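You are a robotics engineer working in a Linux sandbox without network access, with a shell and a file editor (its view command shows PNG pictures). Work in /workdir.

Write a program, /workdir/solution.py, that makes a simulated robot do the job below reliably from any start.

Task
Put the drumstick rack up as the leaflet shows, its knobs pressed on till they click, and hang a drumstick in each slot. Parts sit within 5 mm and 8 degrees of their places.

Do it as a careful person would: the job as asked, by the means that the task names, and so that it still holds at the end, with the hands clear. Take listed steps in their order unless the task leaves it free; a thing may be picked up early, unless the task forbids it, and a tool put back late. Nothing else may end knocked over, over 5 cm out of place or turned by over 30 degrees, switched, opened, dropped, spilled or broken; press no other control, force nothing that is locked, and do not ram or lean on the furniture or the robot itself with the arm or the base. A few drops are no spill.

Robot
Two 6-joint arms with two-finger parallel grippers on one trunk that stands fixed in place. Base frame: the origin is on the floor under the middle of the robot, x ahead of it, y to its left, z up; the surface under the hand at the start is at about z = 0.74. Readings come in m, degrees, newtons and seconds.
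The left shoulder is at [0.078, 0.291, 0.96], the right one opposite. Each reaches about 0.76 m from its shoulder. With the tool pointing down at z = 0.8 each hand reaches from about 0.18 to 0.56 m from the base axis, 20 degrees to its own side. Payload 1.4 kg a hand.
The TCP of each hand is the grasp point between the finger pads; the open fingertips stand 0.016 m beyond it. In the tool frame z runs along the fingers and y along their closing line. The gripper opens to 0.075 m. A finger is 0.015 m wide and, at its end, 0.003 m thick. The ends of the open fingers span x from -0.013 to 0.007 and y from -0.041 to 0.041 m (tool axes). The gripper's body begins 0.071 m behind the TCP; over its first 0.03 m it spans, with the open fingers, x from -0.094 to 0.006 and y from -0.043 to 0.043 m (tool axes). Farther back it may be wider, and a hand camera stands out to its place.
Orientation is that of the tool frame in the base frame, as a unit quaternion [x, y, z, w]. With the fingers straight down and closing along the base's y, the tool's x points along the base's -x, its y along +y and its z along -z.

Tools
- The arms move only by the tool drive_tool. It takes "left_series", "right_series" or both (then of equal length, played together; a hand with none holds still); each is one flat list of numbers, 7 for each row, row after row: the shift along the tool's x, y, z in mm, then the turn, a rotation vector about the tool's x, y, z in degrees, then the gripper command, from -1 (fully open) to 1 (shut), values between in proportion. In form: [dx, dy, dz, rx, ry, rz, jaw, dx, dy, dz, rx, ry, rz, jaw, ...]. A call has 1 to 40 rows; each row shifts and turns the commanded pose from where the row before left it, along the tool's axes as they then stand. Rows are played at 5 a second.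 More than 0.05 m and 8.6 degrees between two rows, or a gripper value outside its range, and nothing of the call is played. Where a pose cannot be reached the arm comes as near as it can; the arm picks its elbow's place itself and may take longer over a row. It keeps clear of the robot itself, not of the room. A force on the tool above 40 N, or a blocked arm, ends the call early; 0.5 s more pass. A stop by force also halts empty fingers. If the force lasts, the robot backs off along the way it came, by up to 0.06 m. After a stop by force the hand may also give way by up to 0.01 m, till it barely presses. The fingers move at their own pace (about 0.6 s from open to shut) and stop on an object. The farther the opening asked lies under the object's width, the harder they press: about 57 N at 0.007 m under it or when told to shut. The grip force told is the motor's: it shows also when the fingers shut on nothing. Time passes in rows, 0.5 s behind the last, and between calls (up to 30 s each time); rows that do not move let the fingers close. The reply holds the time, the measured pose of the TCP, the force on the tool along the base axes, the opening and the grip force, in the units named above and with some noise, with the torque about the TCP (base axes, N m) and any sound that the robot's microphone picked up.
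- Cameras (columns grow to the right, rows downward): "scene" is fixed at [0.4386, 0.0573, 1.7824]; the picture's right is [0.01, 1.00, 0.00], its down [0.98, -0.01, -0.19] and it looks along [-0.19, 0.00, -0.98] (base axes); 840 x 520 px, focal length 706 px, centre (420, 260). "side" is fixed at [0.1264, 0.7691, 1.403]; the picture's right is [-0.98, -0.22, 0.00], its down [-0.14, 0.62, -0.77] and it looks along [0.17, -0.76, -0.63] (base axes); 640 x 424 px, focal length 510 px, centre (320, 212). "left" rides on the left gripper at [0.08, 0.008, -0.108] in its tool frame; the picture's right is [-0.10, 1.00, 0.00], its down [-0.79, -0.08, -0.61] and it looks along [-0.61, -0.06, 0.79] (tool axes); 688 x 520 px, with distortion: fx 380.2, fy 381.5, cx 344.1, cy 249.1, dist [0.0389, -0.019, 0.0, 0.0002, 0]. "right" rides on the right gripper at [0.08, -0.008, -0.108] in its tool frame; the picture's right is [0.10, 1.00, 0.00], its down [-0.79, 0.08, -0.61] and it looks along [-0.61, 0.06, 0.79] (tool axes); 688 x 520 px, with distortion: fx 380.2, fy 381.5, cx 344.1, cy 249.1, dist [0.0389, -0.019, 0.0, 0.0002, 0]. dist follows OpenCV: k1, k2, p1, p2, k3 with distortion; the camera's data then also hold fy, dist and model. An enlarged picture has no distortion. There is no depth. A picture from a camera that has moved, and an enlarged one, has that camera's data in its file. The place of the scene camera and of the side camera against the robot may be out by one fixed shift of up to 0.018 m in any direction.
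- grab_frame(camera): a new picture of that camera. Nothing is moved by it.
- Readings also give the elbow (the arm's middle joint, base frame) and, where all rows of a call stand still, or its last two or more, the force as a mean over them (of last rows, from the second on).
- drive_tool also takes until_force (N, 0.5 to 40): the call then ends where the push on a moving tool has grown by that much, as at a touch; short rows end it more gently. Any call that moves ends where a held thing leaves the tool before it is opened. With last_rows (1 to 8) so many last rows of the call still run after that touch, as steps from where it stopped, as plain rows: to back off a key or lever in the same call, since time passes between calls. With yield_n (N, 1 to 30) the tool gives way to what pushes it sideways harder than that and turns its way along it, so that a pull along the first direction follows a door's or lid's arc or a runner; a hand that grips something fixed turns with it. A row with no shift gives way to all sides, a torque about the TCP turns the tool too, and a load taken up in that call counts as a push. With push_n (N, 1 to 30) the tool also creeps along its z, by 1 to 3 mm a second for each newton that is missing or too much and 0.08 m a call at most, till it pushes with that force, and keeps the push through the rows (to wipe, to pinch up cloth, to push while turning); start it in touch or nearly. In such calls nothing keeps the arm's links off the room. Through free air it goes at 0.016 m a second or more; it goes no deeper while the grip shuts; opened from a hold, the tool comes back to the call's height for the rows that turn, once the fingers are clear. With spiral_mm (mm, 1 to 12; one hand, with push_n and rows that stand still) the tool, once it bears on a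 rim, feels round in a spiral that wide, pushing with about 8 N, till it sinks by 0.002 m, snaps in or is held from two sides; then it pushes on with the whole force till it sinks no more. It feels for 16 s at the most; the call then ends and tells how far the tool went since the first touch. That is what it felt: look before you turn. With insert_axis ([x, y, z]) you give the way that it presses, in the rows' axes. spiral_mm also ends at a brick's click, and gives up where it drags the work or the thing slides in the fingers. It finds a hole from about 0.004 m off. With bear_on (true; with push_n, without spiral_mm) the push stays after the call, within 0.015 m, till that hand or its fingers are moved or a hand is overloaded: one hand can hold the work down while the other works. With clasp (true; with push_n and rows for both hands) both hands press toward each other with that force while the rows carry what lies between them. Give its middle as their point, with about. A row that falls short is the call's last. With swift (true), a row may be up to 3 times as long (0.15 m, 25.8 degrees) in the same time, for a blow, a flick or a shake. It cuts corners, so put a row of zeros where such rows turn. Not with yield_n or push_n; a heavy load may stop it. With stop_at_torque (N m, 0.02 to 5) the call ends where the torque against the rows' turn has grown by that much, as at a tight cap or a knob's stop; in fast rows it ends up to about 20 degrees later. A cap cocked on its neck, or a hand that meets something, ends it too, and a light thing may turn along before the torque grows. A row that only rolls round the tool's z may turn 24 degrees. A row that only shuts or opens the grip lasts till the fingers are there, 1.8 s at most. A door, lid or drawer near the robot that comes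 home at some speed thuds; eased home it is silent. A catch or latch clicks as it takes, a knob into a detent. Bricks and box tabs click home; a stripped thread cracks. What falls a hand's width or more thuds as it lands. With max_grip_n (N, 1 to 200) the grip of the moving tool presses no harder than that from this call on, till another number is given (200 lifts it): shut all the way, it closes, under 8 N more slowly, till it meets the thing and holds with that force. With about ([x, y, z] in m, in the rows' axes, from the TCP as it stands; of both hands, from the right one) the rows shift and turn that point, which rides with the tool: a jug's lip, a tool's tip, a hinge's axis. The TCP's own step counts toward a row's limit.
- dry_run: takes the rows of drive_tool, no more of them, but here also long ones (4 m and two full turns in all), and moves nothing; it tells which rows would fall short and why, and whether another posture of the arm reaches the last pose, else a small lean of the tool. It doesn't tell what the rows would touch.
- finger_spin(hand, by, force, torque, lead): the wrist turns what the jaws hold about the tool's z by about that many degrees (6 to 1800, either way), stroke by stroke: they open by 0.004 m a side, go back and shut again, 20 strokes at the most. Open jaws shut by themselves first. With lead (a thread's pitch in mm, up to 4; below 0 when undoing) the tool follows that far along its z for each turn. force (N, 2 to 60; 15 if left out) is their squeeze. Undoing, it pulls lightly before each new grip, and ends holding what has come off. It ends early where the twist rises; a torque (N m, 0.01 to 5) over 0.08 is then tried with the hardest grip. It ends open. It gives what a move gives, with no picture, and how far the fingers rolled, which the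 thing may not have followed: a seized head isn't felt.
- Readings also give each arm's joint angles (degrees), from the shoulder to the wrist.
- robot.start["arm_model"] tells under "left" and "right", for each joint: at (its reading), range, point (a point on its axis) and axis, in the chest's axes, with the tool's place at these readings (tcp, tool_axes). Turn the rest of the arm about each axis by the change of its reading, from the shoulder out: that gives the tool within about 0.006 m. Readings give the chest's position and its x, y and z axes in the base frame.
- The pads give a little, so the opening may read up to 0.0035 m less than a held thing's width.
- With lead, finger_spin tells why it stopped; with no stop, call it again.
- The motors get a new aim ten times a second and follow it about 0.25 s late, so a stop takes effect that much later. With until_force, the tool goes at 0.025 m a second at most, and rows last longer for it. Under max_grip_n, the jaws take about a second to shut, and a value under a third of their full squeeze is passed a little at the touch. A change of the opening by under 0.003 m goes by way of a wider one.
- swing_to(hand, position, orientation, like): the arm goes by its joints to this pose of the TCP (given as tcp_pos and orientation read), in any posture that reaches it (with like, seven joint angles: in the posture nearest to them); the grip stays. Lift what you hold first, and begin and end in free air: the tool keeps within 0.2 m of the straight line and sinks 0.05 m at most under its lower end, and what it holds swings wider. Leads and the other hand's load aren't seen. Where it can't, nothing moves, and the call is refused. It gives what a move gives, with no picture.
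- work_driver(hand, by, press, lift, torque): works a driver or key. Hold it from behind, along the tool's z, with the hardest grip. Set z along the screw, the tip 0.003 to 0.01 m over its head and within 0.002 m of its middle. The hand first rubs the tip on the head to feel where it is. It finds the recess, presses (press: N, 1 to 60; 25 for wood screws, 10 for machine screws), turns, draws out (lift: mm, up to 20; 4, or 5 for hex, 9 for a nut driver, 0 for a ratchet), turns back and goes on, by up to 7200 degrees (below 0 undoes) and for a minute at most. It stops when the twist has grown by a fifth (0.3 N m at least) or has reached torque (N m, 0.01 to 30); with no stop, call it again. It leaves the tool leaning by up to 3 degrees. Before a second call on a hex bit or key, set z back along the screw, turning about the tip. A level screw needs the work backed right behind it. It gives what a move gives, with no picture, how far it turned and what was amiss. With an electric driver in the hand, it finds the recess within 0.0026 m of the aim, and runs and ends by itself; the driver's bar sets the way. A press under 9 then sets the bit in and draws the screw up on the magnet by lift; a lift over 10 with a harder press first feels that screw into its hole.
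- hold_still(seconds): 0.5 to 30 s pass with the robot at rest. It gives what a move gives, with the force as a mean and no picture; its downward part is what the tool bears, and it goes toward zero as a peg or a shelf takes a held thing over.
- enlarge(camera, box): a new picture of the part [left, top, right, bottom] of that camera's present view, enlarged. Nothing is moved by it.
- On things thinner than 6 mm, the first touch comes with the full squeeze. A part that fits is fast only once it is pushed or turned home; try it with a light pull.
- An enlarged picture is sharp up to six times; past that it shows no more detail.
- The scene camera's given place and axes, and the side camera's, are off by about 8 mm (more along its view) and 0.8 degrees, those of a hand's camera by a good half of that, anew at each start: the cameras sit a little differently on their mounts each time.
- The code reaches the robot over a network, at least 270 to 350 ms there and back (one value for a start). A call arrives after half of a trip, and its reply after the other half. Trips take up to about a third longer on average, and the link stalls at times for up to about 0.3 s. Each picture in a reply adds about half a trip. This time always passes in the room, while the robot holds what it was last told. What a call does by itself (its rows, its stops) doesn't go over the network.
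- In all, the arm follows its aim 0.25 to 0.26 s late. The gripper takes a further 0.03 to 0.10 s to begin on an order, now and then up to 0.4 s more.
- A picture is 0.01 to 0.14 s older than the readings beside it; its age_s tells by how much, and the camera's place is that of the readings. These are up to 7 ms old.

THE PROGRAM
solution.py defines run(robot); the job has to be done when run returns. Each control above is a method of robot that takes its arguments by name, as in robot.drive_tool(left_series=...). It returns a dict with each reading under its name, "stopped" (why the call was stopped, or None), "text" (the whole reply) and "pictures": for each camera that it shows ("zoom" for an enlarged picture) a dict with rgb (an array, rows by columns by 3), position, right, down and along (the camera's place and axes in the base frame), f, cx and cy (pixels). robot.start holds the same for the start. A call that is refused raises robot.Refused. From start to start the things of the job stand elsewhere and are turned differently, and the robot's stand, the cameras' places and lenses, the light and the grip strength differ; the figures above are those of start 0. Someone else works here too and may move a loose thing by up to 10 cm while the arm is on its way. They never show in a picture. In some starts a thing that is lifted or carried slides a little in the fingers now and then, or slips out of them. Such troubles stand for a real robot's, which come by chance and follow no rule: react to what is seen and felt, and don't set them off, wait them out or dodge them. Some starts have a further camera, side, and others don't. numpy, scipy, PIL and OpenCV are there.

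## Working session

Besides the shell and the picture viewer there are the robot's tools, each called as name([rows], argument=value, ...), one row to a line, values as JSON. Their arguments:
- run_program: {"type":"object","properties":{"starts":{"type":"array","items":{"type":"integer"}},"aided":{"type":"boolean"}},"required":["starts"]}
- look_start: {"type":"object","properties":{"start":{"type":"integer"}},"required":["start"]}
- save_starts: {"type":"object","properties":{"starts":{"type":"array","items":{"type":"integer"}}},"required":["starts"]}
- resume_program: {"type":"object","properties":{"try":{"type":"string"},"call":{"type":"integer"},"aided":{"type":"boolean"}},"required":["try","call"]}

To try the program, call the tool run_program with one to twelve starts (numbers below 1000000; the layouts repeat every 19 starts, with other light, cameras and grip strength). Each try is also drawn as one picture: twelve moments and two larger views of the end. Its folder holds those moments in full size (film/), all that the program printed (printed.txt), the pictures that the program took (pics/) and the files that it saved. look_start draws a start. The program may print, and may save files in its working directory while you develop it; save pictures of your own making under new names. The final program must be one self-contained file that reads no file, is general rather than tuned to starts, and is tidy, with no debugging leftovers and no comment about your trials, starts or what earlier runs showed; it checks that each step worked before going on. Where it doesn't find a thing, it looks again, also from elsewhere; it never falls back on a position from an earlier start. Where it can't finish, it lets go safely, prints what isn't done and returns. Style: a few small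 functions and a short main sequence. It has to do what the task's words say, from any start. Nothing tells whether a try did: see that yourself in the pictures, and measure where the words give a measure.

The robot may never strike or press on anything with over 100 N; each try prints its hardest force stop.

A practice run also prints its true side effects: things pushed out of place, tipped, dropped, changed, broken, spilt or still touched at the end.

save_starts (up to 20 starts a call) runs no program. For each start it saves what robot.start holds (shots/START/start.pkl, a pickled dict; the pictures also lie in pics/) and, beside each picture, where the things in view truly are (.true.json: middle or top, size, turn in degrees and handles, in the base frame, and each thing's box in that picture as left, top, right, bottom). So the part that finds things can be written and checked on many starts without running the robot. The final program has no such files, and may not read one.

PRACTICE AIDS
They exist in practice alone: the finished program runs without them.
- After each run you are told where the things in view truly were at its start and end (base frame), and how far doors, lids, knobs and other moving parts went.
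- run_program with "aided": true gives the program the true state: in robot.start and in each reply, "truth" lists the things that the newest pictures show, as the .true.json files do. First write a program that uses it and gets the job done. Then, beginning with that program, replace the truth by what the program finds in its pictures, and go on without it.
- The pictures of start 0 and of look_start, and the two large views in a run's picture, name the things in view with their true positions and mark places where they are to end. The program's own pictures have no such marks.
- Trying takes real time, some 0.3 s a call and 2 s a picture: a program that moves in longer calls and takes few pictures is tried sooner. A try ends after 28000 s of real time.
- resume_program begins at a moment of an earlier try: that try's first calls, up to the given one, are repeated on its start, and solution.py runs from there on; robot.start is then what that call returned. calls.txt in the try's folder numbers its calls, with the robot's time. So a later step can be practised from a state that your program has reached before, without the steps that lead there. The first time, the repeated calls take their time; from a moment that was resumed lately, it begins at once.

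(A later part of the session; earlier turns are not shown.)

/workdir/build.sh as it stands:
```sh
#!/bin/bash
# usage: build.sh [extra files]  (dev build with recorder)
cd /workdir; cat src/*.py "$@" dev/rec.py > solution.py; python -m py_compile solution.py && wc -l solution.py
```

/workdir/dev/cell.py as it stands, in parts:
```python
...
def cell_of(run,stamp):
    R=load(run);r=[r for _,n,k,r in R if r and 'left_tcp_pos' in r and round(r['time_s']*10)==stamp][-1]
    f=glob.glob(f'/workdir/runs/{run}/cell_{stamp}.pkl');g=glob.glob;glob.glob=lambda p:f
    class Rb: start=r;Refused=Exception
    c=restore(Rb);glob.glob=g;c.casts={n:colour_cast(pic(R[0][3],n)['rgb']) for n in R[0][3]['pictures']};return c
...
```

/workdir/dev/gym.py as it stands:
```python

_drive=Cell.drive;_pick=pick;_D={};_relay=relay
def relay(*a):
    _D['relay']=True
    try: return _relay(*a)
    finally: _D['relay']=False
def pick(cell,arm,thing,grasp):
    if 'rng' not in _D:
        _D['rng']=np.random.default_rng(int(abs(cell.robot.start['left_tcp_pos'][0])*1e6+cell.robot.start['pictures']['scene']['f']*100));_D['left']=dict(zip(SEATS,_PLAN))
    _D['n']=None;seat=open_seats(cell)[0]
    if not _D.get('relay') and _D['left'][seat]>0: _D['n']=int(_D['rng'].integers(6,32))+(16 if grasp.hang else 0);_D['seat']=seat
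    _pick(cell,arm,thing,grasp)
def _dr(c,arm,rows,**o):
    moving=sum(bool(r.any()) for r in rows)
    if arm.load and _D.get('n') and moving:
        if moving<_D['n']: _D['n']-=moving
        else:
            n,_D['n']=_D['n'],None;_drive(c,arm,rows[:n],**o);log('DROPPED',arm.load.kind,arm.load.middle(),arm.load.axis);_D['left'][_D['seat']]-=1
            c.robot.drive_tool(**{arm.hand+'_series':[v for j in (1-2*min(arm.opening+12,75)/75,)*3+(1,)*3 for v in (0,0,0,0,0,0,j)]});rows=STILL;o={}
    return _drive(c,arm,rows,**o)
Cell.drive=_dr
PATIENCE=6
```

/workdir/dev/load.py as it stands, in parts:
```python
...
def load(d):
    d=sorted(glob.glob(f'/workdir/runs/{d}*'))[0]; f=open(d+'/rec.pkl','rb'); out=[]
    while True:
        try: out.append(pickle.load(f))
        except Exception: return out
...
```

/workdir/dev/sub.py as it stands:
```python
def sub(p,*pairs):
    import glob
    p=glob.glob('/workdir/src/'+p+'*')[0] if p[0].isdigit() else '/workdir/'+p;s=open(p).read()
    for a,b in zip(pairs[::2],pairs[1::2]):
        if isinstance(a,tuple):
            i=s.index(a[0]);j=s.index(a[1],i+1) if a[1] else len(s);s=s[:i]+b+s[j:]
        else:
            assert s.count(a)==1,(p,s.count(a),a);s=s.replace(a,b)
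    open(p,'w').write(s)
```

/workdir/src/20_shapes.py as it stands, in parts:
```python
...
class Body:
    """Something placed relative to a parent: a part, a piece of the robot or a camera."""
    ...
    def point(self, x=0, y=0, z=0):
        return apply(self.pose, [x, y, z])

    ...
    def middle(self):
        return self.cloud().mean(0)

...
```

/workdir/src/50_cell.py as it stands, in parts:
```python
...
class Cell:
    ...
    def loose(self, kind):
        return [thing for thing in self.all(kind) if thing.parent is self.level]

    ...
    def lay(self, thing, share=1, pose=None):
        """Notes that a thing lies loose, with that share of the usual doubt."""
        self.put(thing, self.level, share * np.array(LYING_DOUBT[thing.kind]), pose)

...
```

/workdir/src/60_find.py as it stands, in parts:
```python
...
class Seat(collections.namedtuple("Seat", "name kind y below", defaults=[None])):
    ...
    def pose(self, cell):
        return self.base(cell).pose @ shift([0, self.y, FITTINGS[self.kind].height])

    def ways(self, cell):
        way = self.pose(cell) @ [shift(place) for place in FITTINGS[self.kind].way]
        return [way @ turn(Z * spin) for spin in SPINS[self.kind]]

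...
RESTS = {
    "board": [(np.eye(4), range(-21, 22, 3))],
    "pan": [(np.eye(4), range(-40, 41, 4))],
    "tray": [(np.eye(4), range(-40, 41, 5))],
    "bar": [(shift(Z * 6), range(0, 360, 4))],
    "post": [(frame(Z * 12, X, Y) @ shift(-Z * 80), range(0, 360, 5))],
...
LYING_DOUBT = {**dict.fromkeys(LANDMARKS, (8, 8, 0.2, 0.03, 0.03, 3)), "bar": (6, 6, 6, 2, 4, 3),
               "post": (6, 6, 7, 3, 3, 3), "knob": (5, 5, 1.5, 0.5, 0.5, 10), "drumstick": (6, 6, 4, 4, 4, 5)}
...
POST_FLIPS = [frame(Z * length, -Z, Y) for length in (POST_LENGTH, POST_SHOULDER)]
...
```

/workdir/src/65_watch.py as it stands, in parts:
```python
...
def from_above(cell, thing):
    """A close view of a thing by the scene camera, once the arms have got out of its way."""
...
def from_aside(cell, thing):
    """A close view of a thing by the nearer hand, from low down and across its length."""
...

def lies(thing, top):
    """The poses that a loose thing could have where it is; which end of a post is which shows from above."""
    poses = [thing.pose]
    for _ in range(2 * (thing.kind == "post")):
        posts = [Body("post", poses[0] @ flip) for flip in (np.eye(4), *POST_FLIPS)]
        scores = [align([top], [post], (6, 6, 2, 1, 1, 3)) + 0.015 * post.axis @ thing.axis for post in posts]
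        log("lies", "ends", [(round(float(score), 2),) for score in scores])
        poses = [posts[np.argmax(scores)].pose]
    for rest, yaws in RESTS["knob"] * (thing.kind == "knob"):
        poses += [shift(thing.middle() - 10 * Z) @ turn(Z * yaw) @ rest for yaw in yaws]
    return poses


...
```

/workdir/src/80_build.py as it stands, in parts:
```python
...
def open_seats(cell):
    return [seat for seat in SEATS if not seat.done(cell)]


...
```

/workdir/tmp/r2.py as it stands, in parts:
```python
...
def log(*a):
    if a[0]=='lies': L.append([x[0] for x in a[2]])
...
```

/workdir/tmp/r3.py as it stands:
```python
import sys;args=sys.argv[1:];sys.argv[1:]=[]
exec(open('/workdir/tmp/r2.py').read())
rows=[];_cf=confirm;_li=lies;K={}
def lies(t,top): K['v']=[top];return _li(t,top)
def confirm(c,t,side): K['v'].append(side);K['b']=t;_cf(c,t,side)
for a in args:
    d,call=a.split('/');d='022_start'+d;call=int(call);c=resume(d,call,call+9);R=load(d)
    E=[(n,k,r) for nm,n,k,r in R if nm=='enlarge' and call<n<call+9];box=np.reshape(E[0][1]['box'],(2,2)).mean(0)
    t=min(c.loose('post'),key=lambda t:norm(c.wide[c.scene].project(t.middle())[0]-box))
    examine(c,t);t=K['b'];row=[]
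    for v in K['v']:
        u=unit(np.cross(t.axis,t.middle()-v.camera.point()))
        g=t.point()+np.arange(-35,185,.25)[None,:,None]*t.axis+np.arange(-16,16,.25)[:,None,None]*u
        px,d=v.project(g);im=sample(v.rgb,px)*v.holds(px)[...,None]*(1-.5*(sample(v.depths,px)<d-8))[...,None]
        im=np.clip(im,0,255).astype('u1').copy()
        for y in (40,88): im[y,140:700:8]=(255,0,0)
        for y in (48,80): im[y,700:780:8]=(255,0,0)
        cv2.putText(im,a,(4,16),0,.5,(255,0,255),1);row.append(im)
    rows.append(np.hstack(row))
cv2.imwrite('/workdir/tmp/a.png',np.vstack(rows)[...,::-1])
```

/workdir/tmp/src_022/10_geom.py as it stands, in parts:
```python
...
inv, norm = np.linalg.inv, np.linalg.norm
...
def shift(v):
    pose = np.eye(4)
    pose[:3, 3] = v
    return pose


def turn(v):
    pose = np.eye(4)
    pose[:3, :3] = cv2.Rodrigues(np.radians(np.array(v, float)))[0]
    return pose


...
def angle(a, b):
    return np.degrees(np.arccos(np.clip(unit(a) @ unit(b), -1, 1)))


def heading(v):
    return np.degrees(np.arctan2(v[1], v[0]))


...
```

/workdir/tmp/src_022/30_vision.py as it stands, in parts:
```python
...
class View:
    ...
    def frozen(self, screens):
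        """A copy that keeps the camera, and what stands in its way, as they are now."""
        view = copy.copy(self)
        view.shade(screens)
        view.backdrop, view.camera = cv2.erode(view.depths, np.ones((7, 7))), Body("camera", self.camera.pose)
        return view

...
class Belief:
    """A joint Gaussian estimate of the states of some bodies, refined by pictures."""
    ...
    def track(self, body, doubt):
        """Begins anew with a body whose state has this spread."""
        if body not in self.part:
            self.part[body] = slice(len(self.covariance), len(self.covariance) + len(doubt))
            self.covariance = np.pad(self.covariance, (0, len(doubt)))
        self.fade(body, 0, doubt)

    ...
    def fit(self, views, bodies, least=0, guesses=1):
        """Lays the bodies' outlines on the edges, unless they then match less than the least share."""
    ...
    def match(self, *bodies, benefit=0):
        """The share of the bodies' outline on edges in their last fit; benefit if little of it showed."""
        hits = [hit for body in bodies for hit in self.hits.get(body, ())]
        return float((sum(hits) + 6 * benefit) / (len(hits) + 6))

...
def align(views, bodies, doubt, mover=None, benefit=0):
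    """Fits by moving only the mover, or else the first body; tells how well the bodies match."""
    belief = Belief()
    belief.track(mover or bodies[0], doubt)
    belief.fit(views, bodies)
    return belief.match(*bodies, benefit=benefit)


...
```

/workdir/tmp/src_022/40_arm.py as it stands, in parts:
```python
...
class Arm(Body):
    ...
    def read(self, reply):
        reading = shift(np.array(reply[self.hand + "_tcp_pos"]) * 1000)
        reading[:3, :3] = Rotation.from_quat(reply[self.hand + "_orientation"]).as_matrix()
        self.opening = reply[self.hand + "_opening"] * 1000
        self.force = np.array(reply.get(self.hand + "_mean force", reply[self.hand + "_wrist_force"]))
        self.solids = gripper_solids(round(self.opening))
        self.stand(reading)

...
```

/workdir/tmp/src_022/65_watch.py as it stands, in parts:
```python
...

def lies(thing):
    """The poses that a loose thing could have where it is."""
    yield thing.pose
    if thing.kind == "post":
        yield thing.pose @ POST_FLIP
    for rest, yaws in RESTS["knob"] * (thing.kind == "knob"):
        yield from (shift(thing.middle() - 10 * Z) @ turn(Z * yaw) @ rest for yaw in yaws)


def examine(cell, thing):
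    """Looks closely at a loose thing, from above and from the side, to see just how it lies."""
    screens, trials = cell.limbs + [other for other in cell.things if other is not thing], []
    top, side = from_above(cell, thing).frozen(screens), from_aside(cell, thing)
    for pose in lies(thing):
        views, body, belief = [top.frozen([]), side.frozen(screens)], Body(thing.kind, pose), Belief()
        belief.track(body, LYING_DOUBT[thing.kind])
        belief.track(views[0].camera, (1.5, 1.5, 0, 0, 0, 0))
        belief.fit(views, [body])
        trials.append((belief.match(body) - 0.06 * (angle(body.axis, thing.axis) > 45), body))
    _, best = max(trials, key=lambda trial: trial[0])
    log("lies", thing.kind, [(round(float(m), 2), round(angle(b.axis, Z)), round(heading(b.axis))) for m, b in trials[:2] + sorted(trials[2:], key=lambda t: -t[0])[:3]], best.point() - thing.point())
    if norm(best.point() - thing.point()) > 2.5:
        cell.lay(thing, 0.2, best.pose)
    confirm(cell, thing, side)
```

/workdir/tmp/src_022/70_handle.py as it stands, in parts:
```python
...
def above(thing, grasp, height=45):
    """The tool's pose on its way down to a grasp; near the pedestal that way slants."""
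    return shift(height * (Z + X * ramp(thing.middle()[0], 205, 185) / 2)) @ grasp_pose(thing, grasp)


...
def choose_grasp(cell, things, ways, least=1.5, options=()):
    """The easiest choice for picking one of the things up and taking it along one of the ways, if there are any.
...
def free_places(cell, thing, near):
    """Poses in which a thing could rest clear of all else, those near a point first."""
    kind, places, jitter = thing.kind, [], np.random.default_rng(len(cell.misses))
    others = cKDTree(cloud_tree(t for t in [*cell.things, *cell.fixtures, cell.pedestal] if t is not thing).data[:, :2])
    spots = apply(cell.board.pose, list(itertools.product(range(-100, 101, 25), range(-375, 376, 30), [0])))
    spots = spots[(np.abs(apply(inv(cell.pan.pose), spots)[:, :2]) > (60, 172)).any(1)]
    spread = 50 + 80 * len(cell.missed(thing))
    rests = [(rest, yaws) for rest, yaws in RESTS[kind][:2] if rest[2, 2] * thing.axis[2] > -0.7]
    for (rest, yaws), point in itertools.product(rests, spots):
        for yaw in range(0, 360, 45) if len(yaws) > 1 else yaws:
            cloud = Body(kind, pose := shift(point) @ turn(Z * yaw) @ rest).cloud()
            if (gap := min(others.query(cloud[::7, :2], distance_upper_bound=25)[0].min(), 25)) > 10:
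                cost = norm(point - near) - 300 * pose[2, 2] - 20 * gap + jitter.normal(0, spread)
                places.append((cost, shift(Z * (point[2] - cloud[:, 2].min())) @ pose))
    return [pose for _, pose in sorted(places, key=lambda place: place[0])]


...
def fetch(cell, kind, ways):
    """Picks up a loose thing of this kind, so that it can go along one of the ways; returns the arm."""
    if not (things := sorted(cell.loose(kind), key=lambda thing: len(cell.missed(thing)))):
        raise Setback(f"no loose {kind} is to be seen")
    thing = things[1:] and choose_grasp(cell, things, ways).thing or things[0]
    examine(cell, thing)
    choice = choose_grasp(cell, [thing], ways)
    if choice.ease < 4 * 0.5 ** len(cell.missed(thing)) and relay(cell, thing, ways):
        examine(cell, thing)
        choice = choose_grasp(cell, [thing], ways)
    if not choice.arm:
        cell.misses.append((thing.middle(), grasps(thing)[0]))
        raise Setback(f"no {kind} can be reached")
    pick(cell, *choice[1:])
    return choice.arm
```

View /workdir/tmp/a.png

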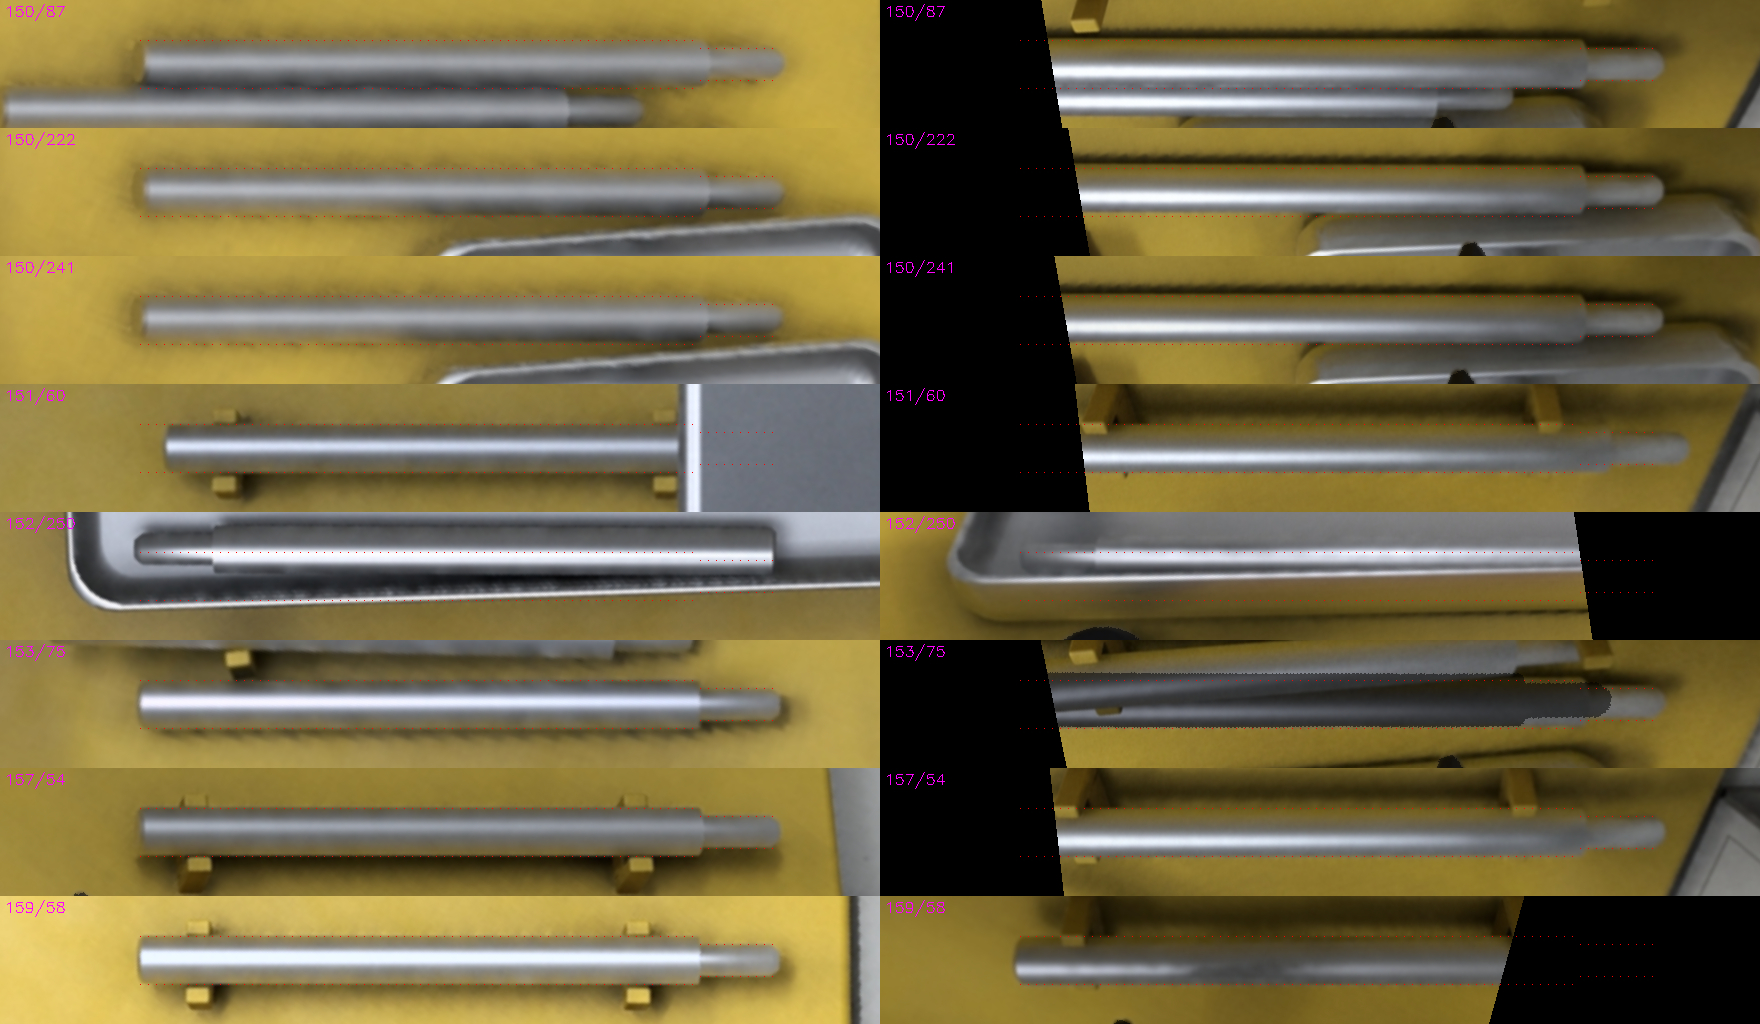

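```bash
cd /workdir && cat > tmp/e1.py <<'EOF'
exec(open('/workdir/dev/sub.py').read())
sub('65',('def lies(thing, top):',None),'''def lies(thing):
    """The poses that a loose thing could have where it is."""
    yield thing.pose
    yield from (thing.pose @ flip for flip in POST_FLIPS * (thing.kind == "post"))
    for rest, yaws in RESTS["knob"] * (thing.kind == "knob"):
        yield from (shift(thing.middle() - 10 * Z) @ turn(Z * yaw) @ rest for yaw in yaws)


def fit_lying(body, top, side):
    """Fits a body to two views and scores it; which end of a post is which often shows only from above."""
    top, belief = top.frozen([]), Belief()
    belief.track(body, LYING_DOUBT[body.kind])
    belief.track(top.camera, (1.5, 1.5, 0, 0, 0, 0))
    belief.fit([top, side], [body])
    return belief.match(body) + (body.kind == "post" and align([top], [body], np.zeros(6)))


def examine(cell, thing):
    """Looks closely at a loose thing, from above and from the side, to see just how it lies."""
    screens, best = cell.limbs + [other for other in cell.things if other is not thing], thing
    top, side = from_above(cell, thing).frozen(screens), from_aside(cell, thing)
    for _ in range(2 if thing.kind == "post" else 1):
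        bodies = [Body(thing.kind, pose) for pose in lies(best)]
        scores = [fit_lying(body, top, side.frozen(screens)) - 0.06 * (angle(body.axis, thing.axis) > 45)
                  for body in bodies]
        best = bodies[np.argmax(scores)]
        log("lies", thing.kind, [(round(float(m), 2), round(angle(b.axis, Z)), round(heading(b.axis))) for m, b in [*zip(scores, bodies)][:2] + sorted([*zip(scores, bodies)][2:], key=lambda t: -t[0])[:3]], best.point() - thing.point())
    if norm(best.point() - thing.point()) > 2.5:
        cell.lay(thing, 0.2, best.pose)
    confirm(cell, thing, side)
''')
sub('tmp/r3.py',('_li=lies','def confirm'),'''_li=fit_lying;K={}
def fit_lying(t,top,side): K['v']=[top];return _li(t,top,side)
''')
EOF
python tmp/e1.py && ./build.sh; (python tmp/r2.py 022_start15{0,1,2,3,4} > tmp/s1.txt 2>&1 & D=2 python tmp/r2.py 022_start15{5,6,7,8,9} > tmp/s2.txt 2>&1; wait); cat tmp/s1.txt tmp/s2.txt | wc -l; cat tmp/s1.txt tmp/s2.txt | sed 's/, /,/g; s/0\././g' | grep -vE 'ok  \[-?[012],-?[012],-?[01]\]'; cat > tmp/r4.py <<'EOF'
exec(open('/workdir/dev/cell.py').read())
import re
_LOG=open(os.devnull,'w')
for a in sys.argv[1:]:
    d,call=a.split('/');d='022_start'+d;R=[r for r in load(d) if r[3] is not None];c=cell_of(d,round(R[int(call)][3]['time_s']*10));s=open_seats(c)[0]
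    for t in c.loose('post'):
        ch=choose_grasp(c,[t],s.ways(c),0.3);c2=choose_grasp(c,[t],[],0.3)
        print(a,s.pose(c)[:3,3].round(),t.middle().round(),round(heading(t.axis)),'%.1f'%ch.ease,ch.arm and (ch.arm.hand,ch.grasp.place[2],*ch.grasp[2:6]),'pick only %.1f'%c2.ease,c2.arm and (c2.arm.hand,c2.grasp.place[2],*c2.grasp[2:6]))
EOF
python tmp/r4.py 157/54 159/58 157/24 159/24
```

```text
2002 solution.py
76
150 222 [[1.32,1.49,1.16],[1.51,1.33,1.41]] .84 ok FLIP [0,0,0] tilt 90 90 ease 1.2
150 272 [[1.38,1.19,1.05],[1.33,1.3,1.33]] .63 ok  [-3,20,0] tilt 90 90 ease 2.6
150 285 [[1.35,1.2,1.11],[1.48,1.08,1.08]] .81 ok  [-6,3,5] tilt 90 90 ease 3.5
151 24 [[.39,.37,.4],[.39,.46,.58]] .58 ok  [-6,-84,-3] tilt 90 87 ease 12.6
151 154 [[1.19,1.49,1.22],[1.49,1.18,1.48]] .40 ok FLIP [-1,0,0] tilt 90 90 ease 6.9
151 170 [[1.45,1.17,1.54],[1.54,1.27,1.49]] .34 ok FLIP [0,0,0] tilt 90 90 ease 6.8
151 182 [[1.43,1.16,1.52],[1.52,1.28,1.48]] .35 ok FLIP [0,0,1] tilt 90 90 ease 7.7
151 194 [[1.49,1.18,1.53],[1.53,1.28,1.49]] .35 ok FLIP [0,0,0] tilt 90 90 ease 7.5
151 206 [[1.49,1.21,1.52],[1.52,1.28,1.48]] .34 ok FLIP [-1,0,1] tilt 90 89 ease 8.1
151 218 [[1.47,1.19,1.53],[1.53,1.29,1.49]] .34 ok FLIP [0,0,0] tilt 90 90 ease 6.8
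152 24 [[.65,.54,.55],[.66,.6,.45]] .66 ok  [0,-17,-10] tilt 90 90 ease 6.0
152 250 [[1.4,1.29,1.16],[1.39,1.29,1.17]] .54 ok  [-6,-1,0] tilt 90 90 ease 5.6
152 263 [[1.44,1.24,1.12],[1.42,1.29,1.23]] .45 ok  [-5,-1,0] tilt 90 90 ease 5.6
153 134 [[1.67,1.41,1.37],[1.67,1.42,1.52]] .71 ok  [-2,-4,3] tilt 96 93 ease 12.1
154 210 [[1.57,1.22,1.62],[1.62,1.35,1.57]] .59 ok FLIP [0,0,0] tilt 99 99 ease 3.7
156 250 [[1.65,1.21,1.36],[1.65,1.21,1.35]] .36 ok  [1,0,-2] tilt 84 86 ease 2.9
157 290 [[1.14,1.4,1.05],[1.4,1.14,1.34]] .61 ok FLIP [0,0,-1] tilt 91 90 ease 12.3
158 142 [[1.34,1.19,1.24],[1.35,1.18,1.19]] .83 ok  [3,-4,4] tilt 90 90 ease 8.6
158 182 [[.98,1.07,.99],[1.03,.95,1.02]] .39 ok FLIP [244,-72,-24] tilt 96 90 ease .0
159 131 [[1.57,1.21,1.67],[1.67,1.37,1.57]] .51 ok FLIP [1,0,0] tilt 97 97 ease 2.2
159 166 [[1.55,1.17,1.63],[1.62,1.34,1.55]] .61 ok FLIP [1,0,0] tilt 97 97 ease 12.3
159 204 [[1.62,1.26,1.69],[1.69,1.38,1.61]] .66 ok FLIP [0,0,0] tilt 98 97 ease 12.1
157/54 [420. 170. 759.] [ 414. -210.  771.] 0 12.6 ('right', np.float64(99.0), 16, 0, -8, 8.5) pick only 13.2 ('right', np.float64(80.0), 16, 0, 0, 8.5)
157/54 [420. 170. 759.] [ 377. -140.  773.] 39 1.5 ('right', np.float64(99.0), 16, 0, -8, 12.5) pick only 4.2 ('right', np.float64(60.0), 16, 0, 6, 8.5)
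159/58 [417. 269. 759.] [ 415. -111.  771.] 0 10.9 ('right', np.float64(99.0), 16, 0, -5, 8.5) pick only 13.2 ('right', np.float64(80.0), 16, 0, 0, 8.5)
159/58 [417. 269. 759.] [377.  -5. 774.] 19 5.2 ('left', np.float64(99.0), 16, 0, -11, 8.5) pick only 13.2 ('left', np.float64(80.0), 16, 0, 0, 8.5)
157/24 [420. 170. 759.] [ 416. -276.  771.] 0 12.6 ('right', np.float64(99.0), 16, 0, -8, 8.5) pick only 13.2 ('right', np.float64(80.0), 16, 0, 0, 8.5)
157/24 [420. 170. 759.] [ 416. -211.  771.] 0 10.9 ('right', np.float64(99.0), 16, 0, -5, 8.5) pick only 13.2 ('right', np.float64(80.0), 16, 0, 0, 8.5)
159/24 [417. 269. 759.] [ 416. -176.  771.] 0 12.6 ('right', np.float64(99.0), 16, 0, -8, 8.5) pick only 13.2 ('right', np.float64(80.0), 16, 0, 0, 8.5)
159/24 [417. 269. 759.] [ 415. -111.  771.] 0 10.9 ('right', np.float64(99.0), 16, 0, -5, 8.5) pick only 13.2 ('right', np.float64(80.0), 16, 0, 0, 8.5)
```

```bash
cd /workdir && cat > tmp/e1.py <<'EOF'
exec(open('/workdir/dev/sub.py').read())
sub('70','''distance_upper_bound=25)[0].min(), 25)) > 10:''','''distance_upper_bound=40)[0].min(), 40)) > 10:''',
'- 20 * gap + jitter','- 160 * np.sqrt(gap) + jitter','choice.ease < 4 * 0.5','choice.ease < 3 * 0.5')
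EOF
python tmp/e1.py; echo '_PLAN=[0,1,1,1,1,1,0,1,0,1]' > tmp/plan_all.py; ./build.sh dev/gym.py tmp/plan_all.py
```

```text
2025 solution.py
```

run_program(starts=[160,161,162,163,164,165,166,167], aided=true)

```text
start 160: the program ran to its end; ended at 1224 s after 362 calls; force stops 0; side effects: drum knob1 on the floor; picture: runs/023_start160/film.png
truly, at the start (base frame, m): rack post middle [0.37, -0.16, 0.77], turned -90.0 degrees; rack post middle [0.37, -0.225, 0.77], turned -90.0 degrees; slotted bar middle [0.225, 0.07, 0.766], turned -90.0 degrees; chicken drumstick middle [0.223, 0.399, 0.775], turned 3.0 degrees; chicken drumstick middle [0.274, 0.361, 0.775], turned 176.0 degrees; chicken drumstick middle [0.322, 0.399, 0.775], turned 2.0 degrees; chicken drumstick middle [0.364, 0.361, 0.775], turned -175.0 degrees; chicken drumstick middle [0.418, 0.399, 0.775], turned -2.0 degrees; post knob middle [0.21, -0.317, 0.764], turned -146.0 degrees; post knob middle [0.282, 0.029, 0.764], turned 8.0 degrees; drip pan middle [0.37, 0.07, 0.771], turned -90.0 degrees; steel chicken tray middle [0.32, 0.38, 0.761], turned -90.0 degrees; long yellow board middle [0.32, 0.09, 0.755], turned -90.0 degrees; drumstick rack leaflet middle [0.578, 0.048, 0.873], turned -91.0 degrees
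truly, at the end (base frame, m): rack post middle [0.37, -0.08, 0.838], turned -24.0 degrees; rack post middle [0.37, 0.22, 0.838], turned -61.0 degrees; slotted bar middle [0.369, 0.07, 0.902], turned 90.0 degrees; chicken drumstick middle [0.223, 0.399, 0.775], turned 3.0 degrees; chicken drumstick middle [0.274, 0.361, 0.775], turned 176.0 degrees; chicken drumstick middle [0.322, 0.399, 0.775], turned 2.0 degrees; chicken drumstick middle [0.364, 0.361, 0.775], turned -175.0 degrees; chicken drumstick middle [0.418, 0.399, 0.775], turned -2.0 degrees; post knob middle [0.37, 0.22, 0.917], turned -147.0 degrees; post knob middle [0.279, -0.095, 0.012], turned -36.0 degrees; steel chicken tray middle [0.32, 0.38, 0.761], turned -90.0 degrees; long yellow board middle [0.32, 0.09, 0.755], turned -90.0 degrees
Setback: the post slipped out of the fingers
Setback: the bar slipped out of the fingers
Setback: the knob slipped out of the fingers
Setback: the knob is not where it should be
Setback: the knob slipped out of the fingers
Setback: no loose knob is to be seen
Setback: no loose knob is to be seen
Setback: no loose knob is to be seen
Setback: no loose knob is to be seen
Setback: no loose knob is to be seen
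Not done: the right knob
Not done: the drumstick 1 from the right
Not done: the drumstick 2 from the right
Not done: the drumstick 3 from the right
Not done: the drumstick 4 from the right
Not done: the drumstick 5 from the right

start 161: the program ran to its end; ended at 1829 s after 674 calls; force stops 0; side effects: none; picture: runs/023_start161/film.png
truly, at the start (base frame, m): rack post middle [0.42, -0.211, 0.77], turned -90.0 degrees; rack post middle [0.42, -0.276, 0.77], turned -90.0 degrees; slotted bar middle [0.275, 0.02, 0.766], turned -90.0 degrees; chicken drumstick middle [0.273, 0.349, 0.775], turned 3.0 degrees; chicken drumstick middle [0.324, 0.311, 0.775], turned 176.0 degrees; chicken drumstick middle [0.372, 0.349, 0.775], turned 2.0 degrees; chicken drumstick middle [0.415, 0.311, 0.775], turned -175.0 degrees; chicken drumstick middle [0.468, 0.349, 0.775], turned -2.0 degrees; post knob middle [0.266, -0.223, 0.764], turned 41.0 degrees; post knob middle [0.316, -0.371, 0.764], turned 71.0 degrees; long yellow board middle [0.37, 0.04, 0.755], turned -90.0 degrees; drip pan middle [0.42, 0.02, 0.771], turned -90.0 degrees; steel chicken tray middle [0.37, 0.33, 0.761], turned -90.0 degrees; drumstick rack leaflet middle [0.62, 0.04, 0.873], turned -90.0 degrees
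truly, at the end (base frame, m): rack post middle [0.42, 0.17, 0.838], turned -69.0 degrees; rack post middle [0.42, -0.13, 0.838], turned -79.0 degrees; slotted bar middle [0.421, 0.02, 0.902], turned -90.0 degrees; chicken drumstick middle [0.42, -0.086, 0.859], turned 90.0 degrees; chicken drumstick middle [0.42, 0.072, 0.859], turned -73.0 degrees; chicken drumstick middle [0.421, 0.126, 0.859], turned 150.0 degrees; chicken drumstick middle [0.42, 0.018, 0.859], turned 91.0 degrees; chicken drumstick middle [0.42, -0.033, 0.859], turned 91.0 degrees; post knob middle [0.42, 0.17, 0.917], turned 103.0 degrees; post knob middle [0.42, -0.13, 0.917], turned -102.0 degrees; steel chicken tray middle [0.37, 0.33, 0.761], turned -90.0 degrees
Setback: something is in the hand's way
Setback: the post slipped out of the fingers
Setback: the bar slipped out of the fingers
Setback: the knob slipped out of the fingers
Setback: the knob slipped out of the fingers
Setback: the drumstick slipped out of the fingers
Setback: the drumstick slipped out of the fingers
Setback: the drumstick slipped out of the fingers
Setback: no drumstick can be reached

start 162: the program ran to its end; ended at 1706 s after 632 calls; force stops 0; side effects: none; picture: runs/023_start162/film.png
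truly, at the start (base frame, m): rack post middle [0.42, -0.211, 0.77], turned -90.0 degrees; rack post middle [0.42, -0.276, 0.77], turned -90.0 degrees; slotted bar middle [0.275, 0.02, 0.766], turned -90.0 degrees; chicken drumstick middle [0.273, 0.349, 0.775], turned 3.0 degrees; chicken drumstick middle [0.324, 0.311, 0.775], turned 176.0 degrees; chicken drumstick middle [0.372, 0.349, 0.775], turned 2.0 degrees; chicken drumstick middle [0.415, 0.311, 0.775], turned -175.0 degrees; chicken drumstick middle [0.468, 0.349, 0.775], turned -2.0 degrees; post knob middle [0.33, -0.052, 0.764], turned -84.0 degrees; post knob middle [0.427, -0.372, 0.764], turned 68.0 degrees; steel chicken tray middle [0.37, 0.33, 0.761], turned -90.0 degrees; drip pan middle [0.42, 0.02, 0.771], turned -90.0 degrees; long yellow board middle [0.37, 0.04, 0.755], turned -90.0 degrees; drumstick rack leaflet middle [0.62, 0.04, 0.873], turned -90.0 degrees
truly, at the end (base frame, m): rack post middle [0.421, -0.13, 0.838], turned -134.0 degrees; rack post middle [0.42, 0.17, 0.838], turned -46.0 degrees; slotted bar middle [0.421, 0.02, 0.902], turned -90.0 degrees; chicken drumstick middle [0.42, -0.033, 0.859], turned 89.0 degrees; chicken drumstick middle [0.42, 0.019, 0.859], turned 66.0 degrees; chicken drumstick middle [0.421, 0.073, 0.859], turned -91.0 degrees; chicken drumstick middle [0.42, 0.126, 0.859], turned 62.0 degrees; chicken drumstick middle [0.42, -0.086, 0.859], turned 90.0 degrees; post knob middle [0.42, 0.17, 0.917], turned -163.0 degrees; post knob middle [0.421, -0.129, 0.917], turned 171.0 degrees; steel chicken tray middle [0.37, 0.33, 0.761], turned -90.0 degrees
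Setback: something is in the hand's way
Setback: the post slipped out of the fingers
Setback: the bar slipped out of the fingers
Setback: the knob slipped out of the fingers
Setback: the knob slipped out of the fingers
Setback: the drumstick slipped out of the fingers
Setback: something is in the hand's way
Setback: the drumstick slipped out of the fingers
Setback: the drumstick slipped out of the fingers

start 163: the program ran to its end; ended at 1525 s after 574 calls; force stops 0; side effects: none; picture: runs/023_start163/film.png
truly, at the start (base frame, m): rack post middle [0.42, -0.11, 0.77], turned -90.0 degrees; rack post middle [0.42, -0.175, 0.77], turned -90.0 degrees; slotted bar middle [0.275, 0.12, 0.766], turned -90.0 degrees; chicken drumstick middle [0.273, 0.449, 0.775], turned 3.0 degrees; chicken drumstick middle [0.324, 0.411, 0.775], turned 176.0 degrees; chicken drumstick middle [0.372, 0.449, 0.775], turned 2.0 degrees; chicken drumstick middle [0.414, 0.411, 0.775], turned -175.0 degrees; chicken drumstick middle [0.468, 0.449, 0.775], turned -2.0 degrees; post knob middle [0.472, -0.227, 0.764], turned 55.0 degrees; post knob middle [0.393, -0.277, 0.764], turned -36.0 degrees; long yellow board middle [0.37, 0.14, 0.755], turned -90.0 degrees; steel chicken tray middle [0.37, 0.43, 0.761], turned -90.0 degrees; drip pan middle [0.42, 0.12, 0.771], turned -90.0 degrees; drumstick rack leaflet middle [0.632, 0.022, 0.873], turned -90.0 degrees
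truly, at the end (base frame, m): rack post middle [0.42, -0.03, 0.838], turned -10.0 degrees; rack post middle [0.42, 0.27, 0.838], turned 1.0 degrees; slotted bar middle [0.42, 0.12, 0.902], turned -90.0 degrees; chicken drumstick middle [0.42, 0.014, 0.859], turned -88.0 degrees; chicken drumstick middle [0.449, 0.072, 0.777], turned 88.0 degrees; chicken drumstick middle [0.421, 0.173, 0.859], turned -91.0 degrees; chicken drumstick middle [0.42, 0.12, 0.859], turned 90.0 degrees; chicken drumstick middle [0.42, 0.067, 0.859], turned 91.0 degrees; post knob middle [0.42, 0.27, 0.917], turned 52.0 degrees; post knob middle [0.421, -0.029, 0.917], turned -167.0 degrees; steel chicken tray middle [0.37, 0.43, 0.761], turned -90.0 degrees; long yellow board middle [0.37, 0.14, 0.755], turned -90.0 degrees; drip pan middle [0.42, 0.12, 0.771], turned -90.0 degrees
Setback: the post slipped out of the fingers
Setback: the bar slipped out of the fingers
Setback: the knob slipped out of the fingers
Setback: the knob slipped out of the fingers
Setback: the drumstick slipped out of the fingers
Setback: the drumstick slipped out of the fingers
Setback: no drumstick can be reached
Setback: no drumstick can be reached
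Setback: no drumstick can be reached
Setback: no drumstick can be reached
Setback: no drumstick can be reached
Setback: no drumstick can be reached
Not done: the drumstick 5 from the right

start 164: the program ran to its end; ended at 664 s after 219 calls; force stops 0; side effects: none; picture: runs/023_start164/film.png
truly, at the start (base frame, m): rack post middle [0.42, -0.161, 0.77], turned -90.0 degrees; rack post middle [0.42, -0.226, 0.77], turned -90.0 degrees; slotted bar middle [0.275, 0.07, 0.766], turned -90.0 degrees; chicken drumstick middle [0.273, 0.399, 0.775], turned 3.0 degrees; chicken drumstick middle [0.324, 0.361, 0.775], turned 176.0 degrees; chicken drumstick middle [0.372, 0.399, 0.775], turned 2.0 degrees; chicken drumstick middle [0.415, 0.361, 0.775], turned -175.0 degrees; chicken drumstick middle [0.468, 0.399, 0.775], turned -2.0 degrees; post knob middle [0.314, -0.324, 0.764], turned -20.0 degrees; post knob middle [0.449, -0.259, 0.764], turned 4.0 degrees; steel chicken tray middle [0.37, 0.38, 0.761], turned -90.0 degrees; long yellow board middle [0.37, 0.09, 0.755], turned -90.0 degrees; drip pan middle [0.42, 0.07, 0.771], turned -90.0 degrees; drumstick rack leaflet middle [0.629, 0.055, 0.873], turned -89.0 degrees
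truly, at the end (base frame, m): rack post middle [0.42, 0.22, 0.838], turned 1.0 degrees; rack post middle [0.42, -0.08, 0.838], turned -44.0 degrees; slotted bar middle [0.332, 0.069, 0.758], turned -91.0 degrees; chicken drumstick middle [0.273, 0.399, 0.775], turned 3.0 degrees; chicken drumstick middle [0.324, 0.361, 0.775], turned 176.0 degrees; chicken drumstick middle [0.372, 0.399, 0.775], turned 2.0 degrees; chicken drumstick middle [0.415, 0.361, 0.775], turned -175.0 degrees; chicken drumstick middle [0.468, 0.399, 0.775], turned -2.0 degrees; post knob middle [0.314, -0.324, 0.764], turned -20.0 degrees; post knob middle [0.449, -0.259, 0.764], turned 4.0 degrees; steel chicken tray middle [0.37, 0.38, 0.761], turned -90.0 degrees; long yellow board middle [0.37, 0.09, 0.755], turned -90.0 degrees
Setback: the post slipped out of the fingers
Setback: the bar slipped out of the fingers
Setback: no bar can be reached
Setback: no bar can be reached
Setback: no bar can be reached
Setback: no bar can be reached
Setback: no bar can be reached
Not done: the bar
Not done: the left knob
Not done: the right knob
Not done: the drumstick 1 from the right
Not done: the drumstick 2 from the right
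Not done: the drumstick 3 from the right
Not done: the drumstick 4 from the right
Not done: the drumstick 5 from the right

start 165: the program ran to its end; ended at 640 s after 206 calls; force stops 1, the hardest at 45 N; side effects: none; picture: runs/023_start165/film.png
truly, at the start (base frame, m): rack post middle [0.42, -0.11, 0.77], turned -90.0 degrees; rack post middle [0.42, -0.175, 0.77], turned -90.0 degrees; slotted bar middle [0.275, 0.12, 0.766], turned -90.0 degrees; chicken drumstick middle [0.273, 0.449, 0.775], turned 3.0 degrees; chicken drumstick middle [0.324, 0.411, 0.775], turned 176.0 degrees; chicken drumstick middle [0.372, 0.449, 0.775], turned 2.0 degrees; chicken drumstick middle [0.414, 0.411, 0.775], turned -175.0 degrees; chicken drumstick middle [0.468, 0.449, 0.775], turned -2.0 degrees; post knob middle [0.261, -0.225, 0.764], turned -36.0 degrees; post knob middle [0.327, -0.006, 0.764], turned 20.0 degrees; steel chicken tray middle [0.37, 0.43, 0.761], turned -90.0 degrees; long yellow board middle [0.37, 0.14, 0.755], turned -90.0 degrees; drip pan middle [0.42, 0.12, 0.771], turned -90.0 degrees; drumstick rack leaflet middle [0.624, 0.128, 0.873], turned -90.0 degrees
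truly, at the end (base frame, m): rack post middle [0.407, -0.093, 0.769], turned -89.0 degrees; rack post middle [0.484, 0.232, 0.838], turned -93.0 degrees; slotted bar middle [0.275, 0.12, 0.766], turned -90.0 degrees; chicken drumstick middle [0.273, 0.449, 0.775], turned 3.0 degrees; chicken drumstick middle [0.324, 0.411, 0.775], turned 176.0 degrees; chicken drumstick middle [0.372, 0.449, 0.775], turned 2.0 degrees; chicken drumstick middle [0.414, 0.411, 0.775], turned -175.0 degrees; chicken drumstick middle [0.468, 0.449, 0.775], turned -2.0 degrees; post knob middle [0.261, -0.225, 0.764], turned -36.0 degrees; post knob middle [0.327, -0.006, 0.764], turned 20.0 degrees; steel chicken tray middle [0.37, 0.43, 0.761], turned -90.0 degrees; long yellow board middle [0.37, 0.14, 0.755], turned -90.0 degrees
Setback: something is in the hand's way
Setback: stopped in row 18 (right hand): the force on the tool passed its limit at 45 N (the readings are from after the stop); the commanded pose is now the measured one
Setback: the post slipped out of the fingers
Setback: something is in the hand's way
Setback: something is in the hand's way
Setback: something is in the hand's way
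Setback: something is in the hand's way
Not done: the right post
Not done: the bar
Not done: the left knob
Not done: the right knob
Not done: the drumstick 1 from the right
Not done: the drumstick 2 from the right
Not done: the drumstick 3 from the right
Not done: the drumstick 4 from the right
Not done: the drumstick 5 from the right

start 166: the program ran to its end; ended at 1928 s after 697 calls; force stops 0; side effects: none; picture: runs/023_start166/film.png
truly, at the start (base frame, m): rack post middle [0.42, -0.21, 0.77], turned -90.0 degrees; rack post middle [0.42, -0.275, 0.77], turned -90.0 degrees; slotted bar middle [0.275, 0.02, 0.766], turned -90.0 degrees; chicken drumstick middle [0.273, 0.349, 0.775], turned 3.0 degrees; chicken drumstick middle [0.324, 0.311, 0.775], turned 176.0 degrees; chicken drumstick middle [0.372, 0.349, 0.775], turned 2.0 degrees; chicken drumstick middle [0.414, 0.311, 0.775], turned -175.0 degrees; chicken drumstick middle [0.468, 0.349, 0.775], turned -2.0 degrees; post knob middle [0.399, -0.349, 0.764], turned -27.0 degrees; post knob middle [0.476, -0.328, 0.764], turned 47.0 degrees; long yellow board middle [0.37, 0.04, 0.755], turned -90.0 degrees; drip pan middle [0.42, 0.02, 0.771], turned -90.0 degrees; steel chicken tray middle [0.37, 0.33, 0.761], turned -90.0 degrees; drumstick rack leaflet middle [0.629, 0.011, 0.873], turned -92.0 degrees
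truly, at the end (base frame, m): rack post middle [0.42, -0.13, 0.838], turned 36.0 degrees; rack post middle [0.42, 0.17, 0.838], turned -40.0 degrees; slotted bar middle [0.421, 0.02, 0.902], turned -90.0 degrees; chicken drumstick middle [0.44, 0.126, 0.777], turned 84.0 degrees; chicken drumstick middle [0.422, 0.074, 0.859], turned 93.0 degrees; chicken drumstick middle [0.422, -0.086, 0.859], turned 88.0 degrees; chicken drumstick middle [0.422, -0.033, 0.859], turned 89.0 degrees; chicken drumstick middle [0.422, 0.02, 0.859], turned 90.0 degrees; post knob middle [0.42, -0.129, 0.917], turned -115.0 degrees; post knob middle [0.42, 0.17, 0.917], turned 48.0 degrees; steel chicken tray middle [0.37, 0.33, 0.761], turned -90.0 degrees
Setback: the post slipped out of the fingers
Setback: the bar slipped out of the fingers
Setback: the knob slipped out of the fingers
Setback: the knob slipped out of the fingers
Setback: the drumstick slipped out of the fingers
Setback: the drumstick slipped out of the fingers
Setback: the drumstick slipped out of the fingers
Setback: the drumstick slipped out of the fingers
Setback: the drumstick slipped out of the fingers
Setback: the drumstick slipped out of the fingers
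Setback: no drumstick can be reached
Setback: no drumstick can be reached
Setback: no drumstick can be reached
Setback: no drumstick can be reached
Not done: the drumstick 5 from the right

start 167: the program ran to its end; ended at 1650 s after 622 calls; force stops 0; side effects: none; picture: runs/023_start167/film.png
truly, at the start (base frame, m): rack post middle [0.42, -0.16, 0.77], turned -90.0 degrees; rack post middle [0.42, -0.225, 0.77], turned -90.0 degrees; slotted bar middle [0.275, 0.07, 0.766], turned -90.0 degrees; chicken drumstick middle [0.273, 0.399, 0.775], turned 3.0 degrees; chicken drumstick middle [0.324, 0.361, 0.775], turned 176.0 degrees; chicken drumstick middle [0.372, 0.399, 0.775], turned 2.0 degrees; chicken drumstick middle [0.414, 0.361, 0.775], turned -175.0 degrees; chicken drumstick middle [0.468, 0.399, 0.775], turned -2.0 degrees; post knob middle [0.439, -0.28, 0.764], turned 177.0 degrees; post knob middle [0.294, -0.317, 0.764], turned -92.0 degrees; long yellow board middle [0.37, 0.09, 0.755], turned -90.0 degrees; drip pan middle [0.42, 0.07, 0.771], turned -90.0 degrees; steel chicken tray middle [0.37, 0.38, 0.761], turned -90.0 degrees; drumstick rack leaflet middle [0.63, 0.028, 0.873], turned -89.0 degrees
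truly, at the end (base frame, m): rack post middle [0.42, -0.08, 0.838], turned -85.0 degrees; rack post middle [0.42, 0.22, 0.838], turned -1.0 degrees; slotted bar middle [0.42, 0.07, 0.902], turned -90.0 degrees; chicken drumstick middle [0.421, 0.175, 0.859], turned -90.0 degrees; chicken drumstick middle [0.42, -0.036, 0.859], turned 87.0 degrees; chicken drumstick middle [0.42, 0.017, 0.859], turned 90.0 degrees; chicken drumstick middle [0.42, 0.124, 0.859], turned 30.0 degrees; chicken drumstick middle [0.421, 0.069, 0.859], turned 91.0 degrees; post knob middle [0.42, -0.08, 0.917], turned -53.0 degrees; post knob middle [0.421, 0.22, 0.917], turned -89.0 degrees; steel chicken tray middle [0.37, 0.38, 0.761], turned -90.0 degrees; long yellow board middle [0.37, 0.09, 0.755], turned -90.0 degrees
Setback: the post slipped out of the fingers
Setback: the bar slipped out of the fingers
Setback: the knob slipped out of the fingers
Setback: the knob slipped out of the fingers
Setback: the drumstick slipped out of the fingers
Setback: the drumstick slipped out of the fingers
Setback: the drumstick slipped out of the fingers
```

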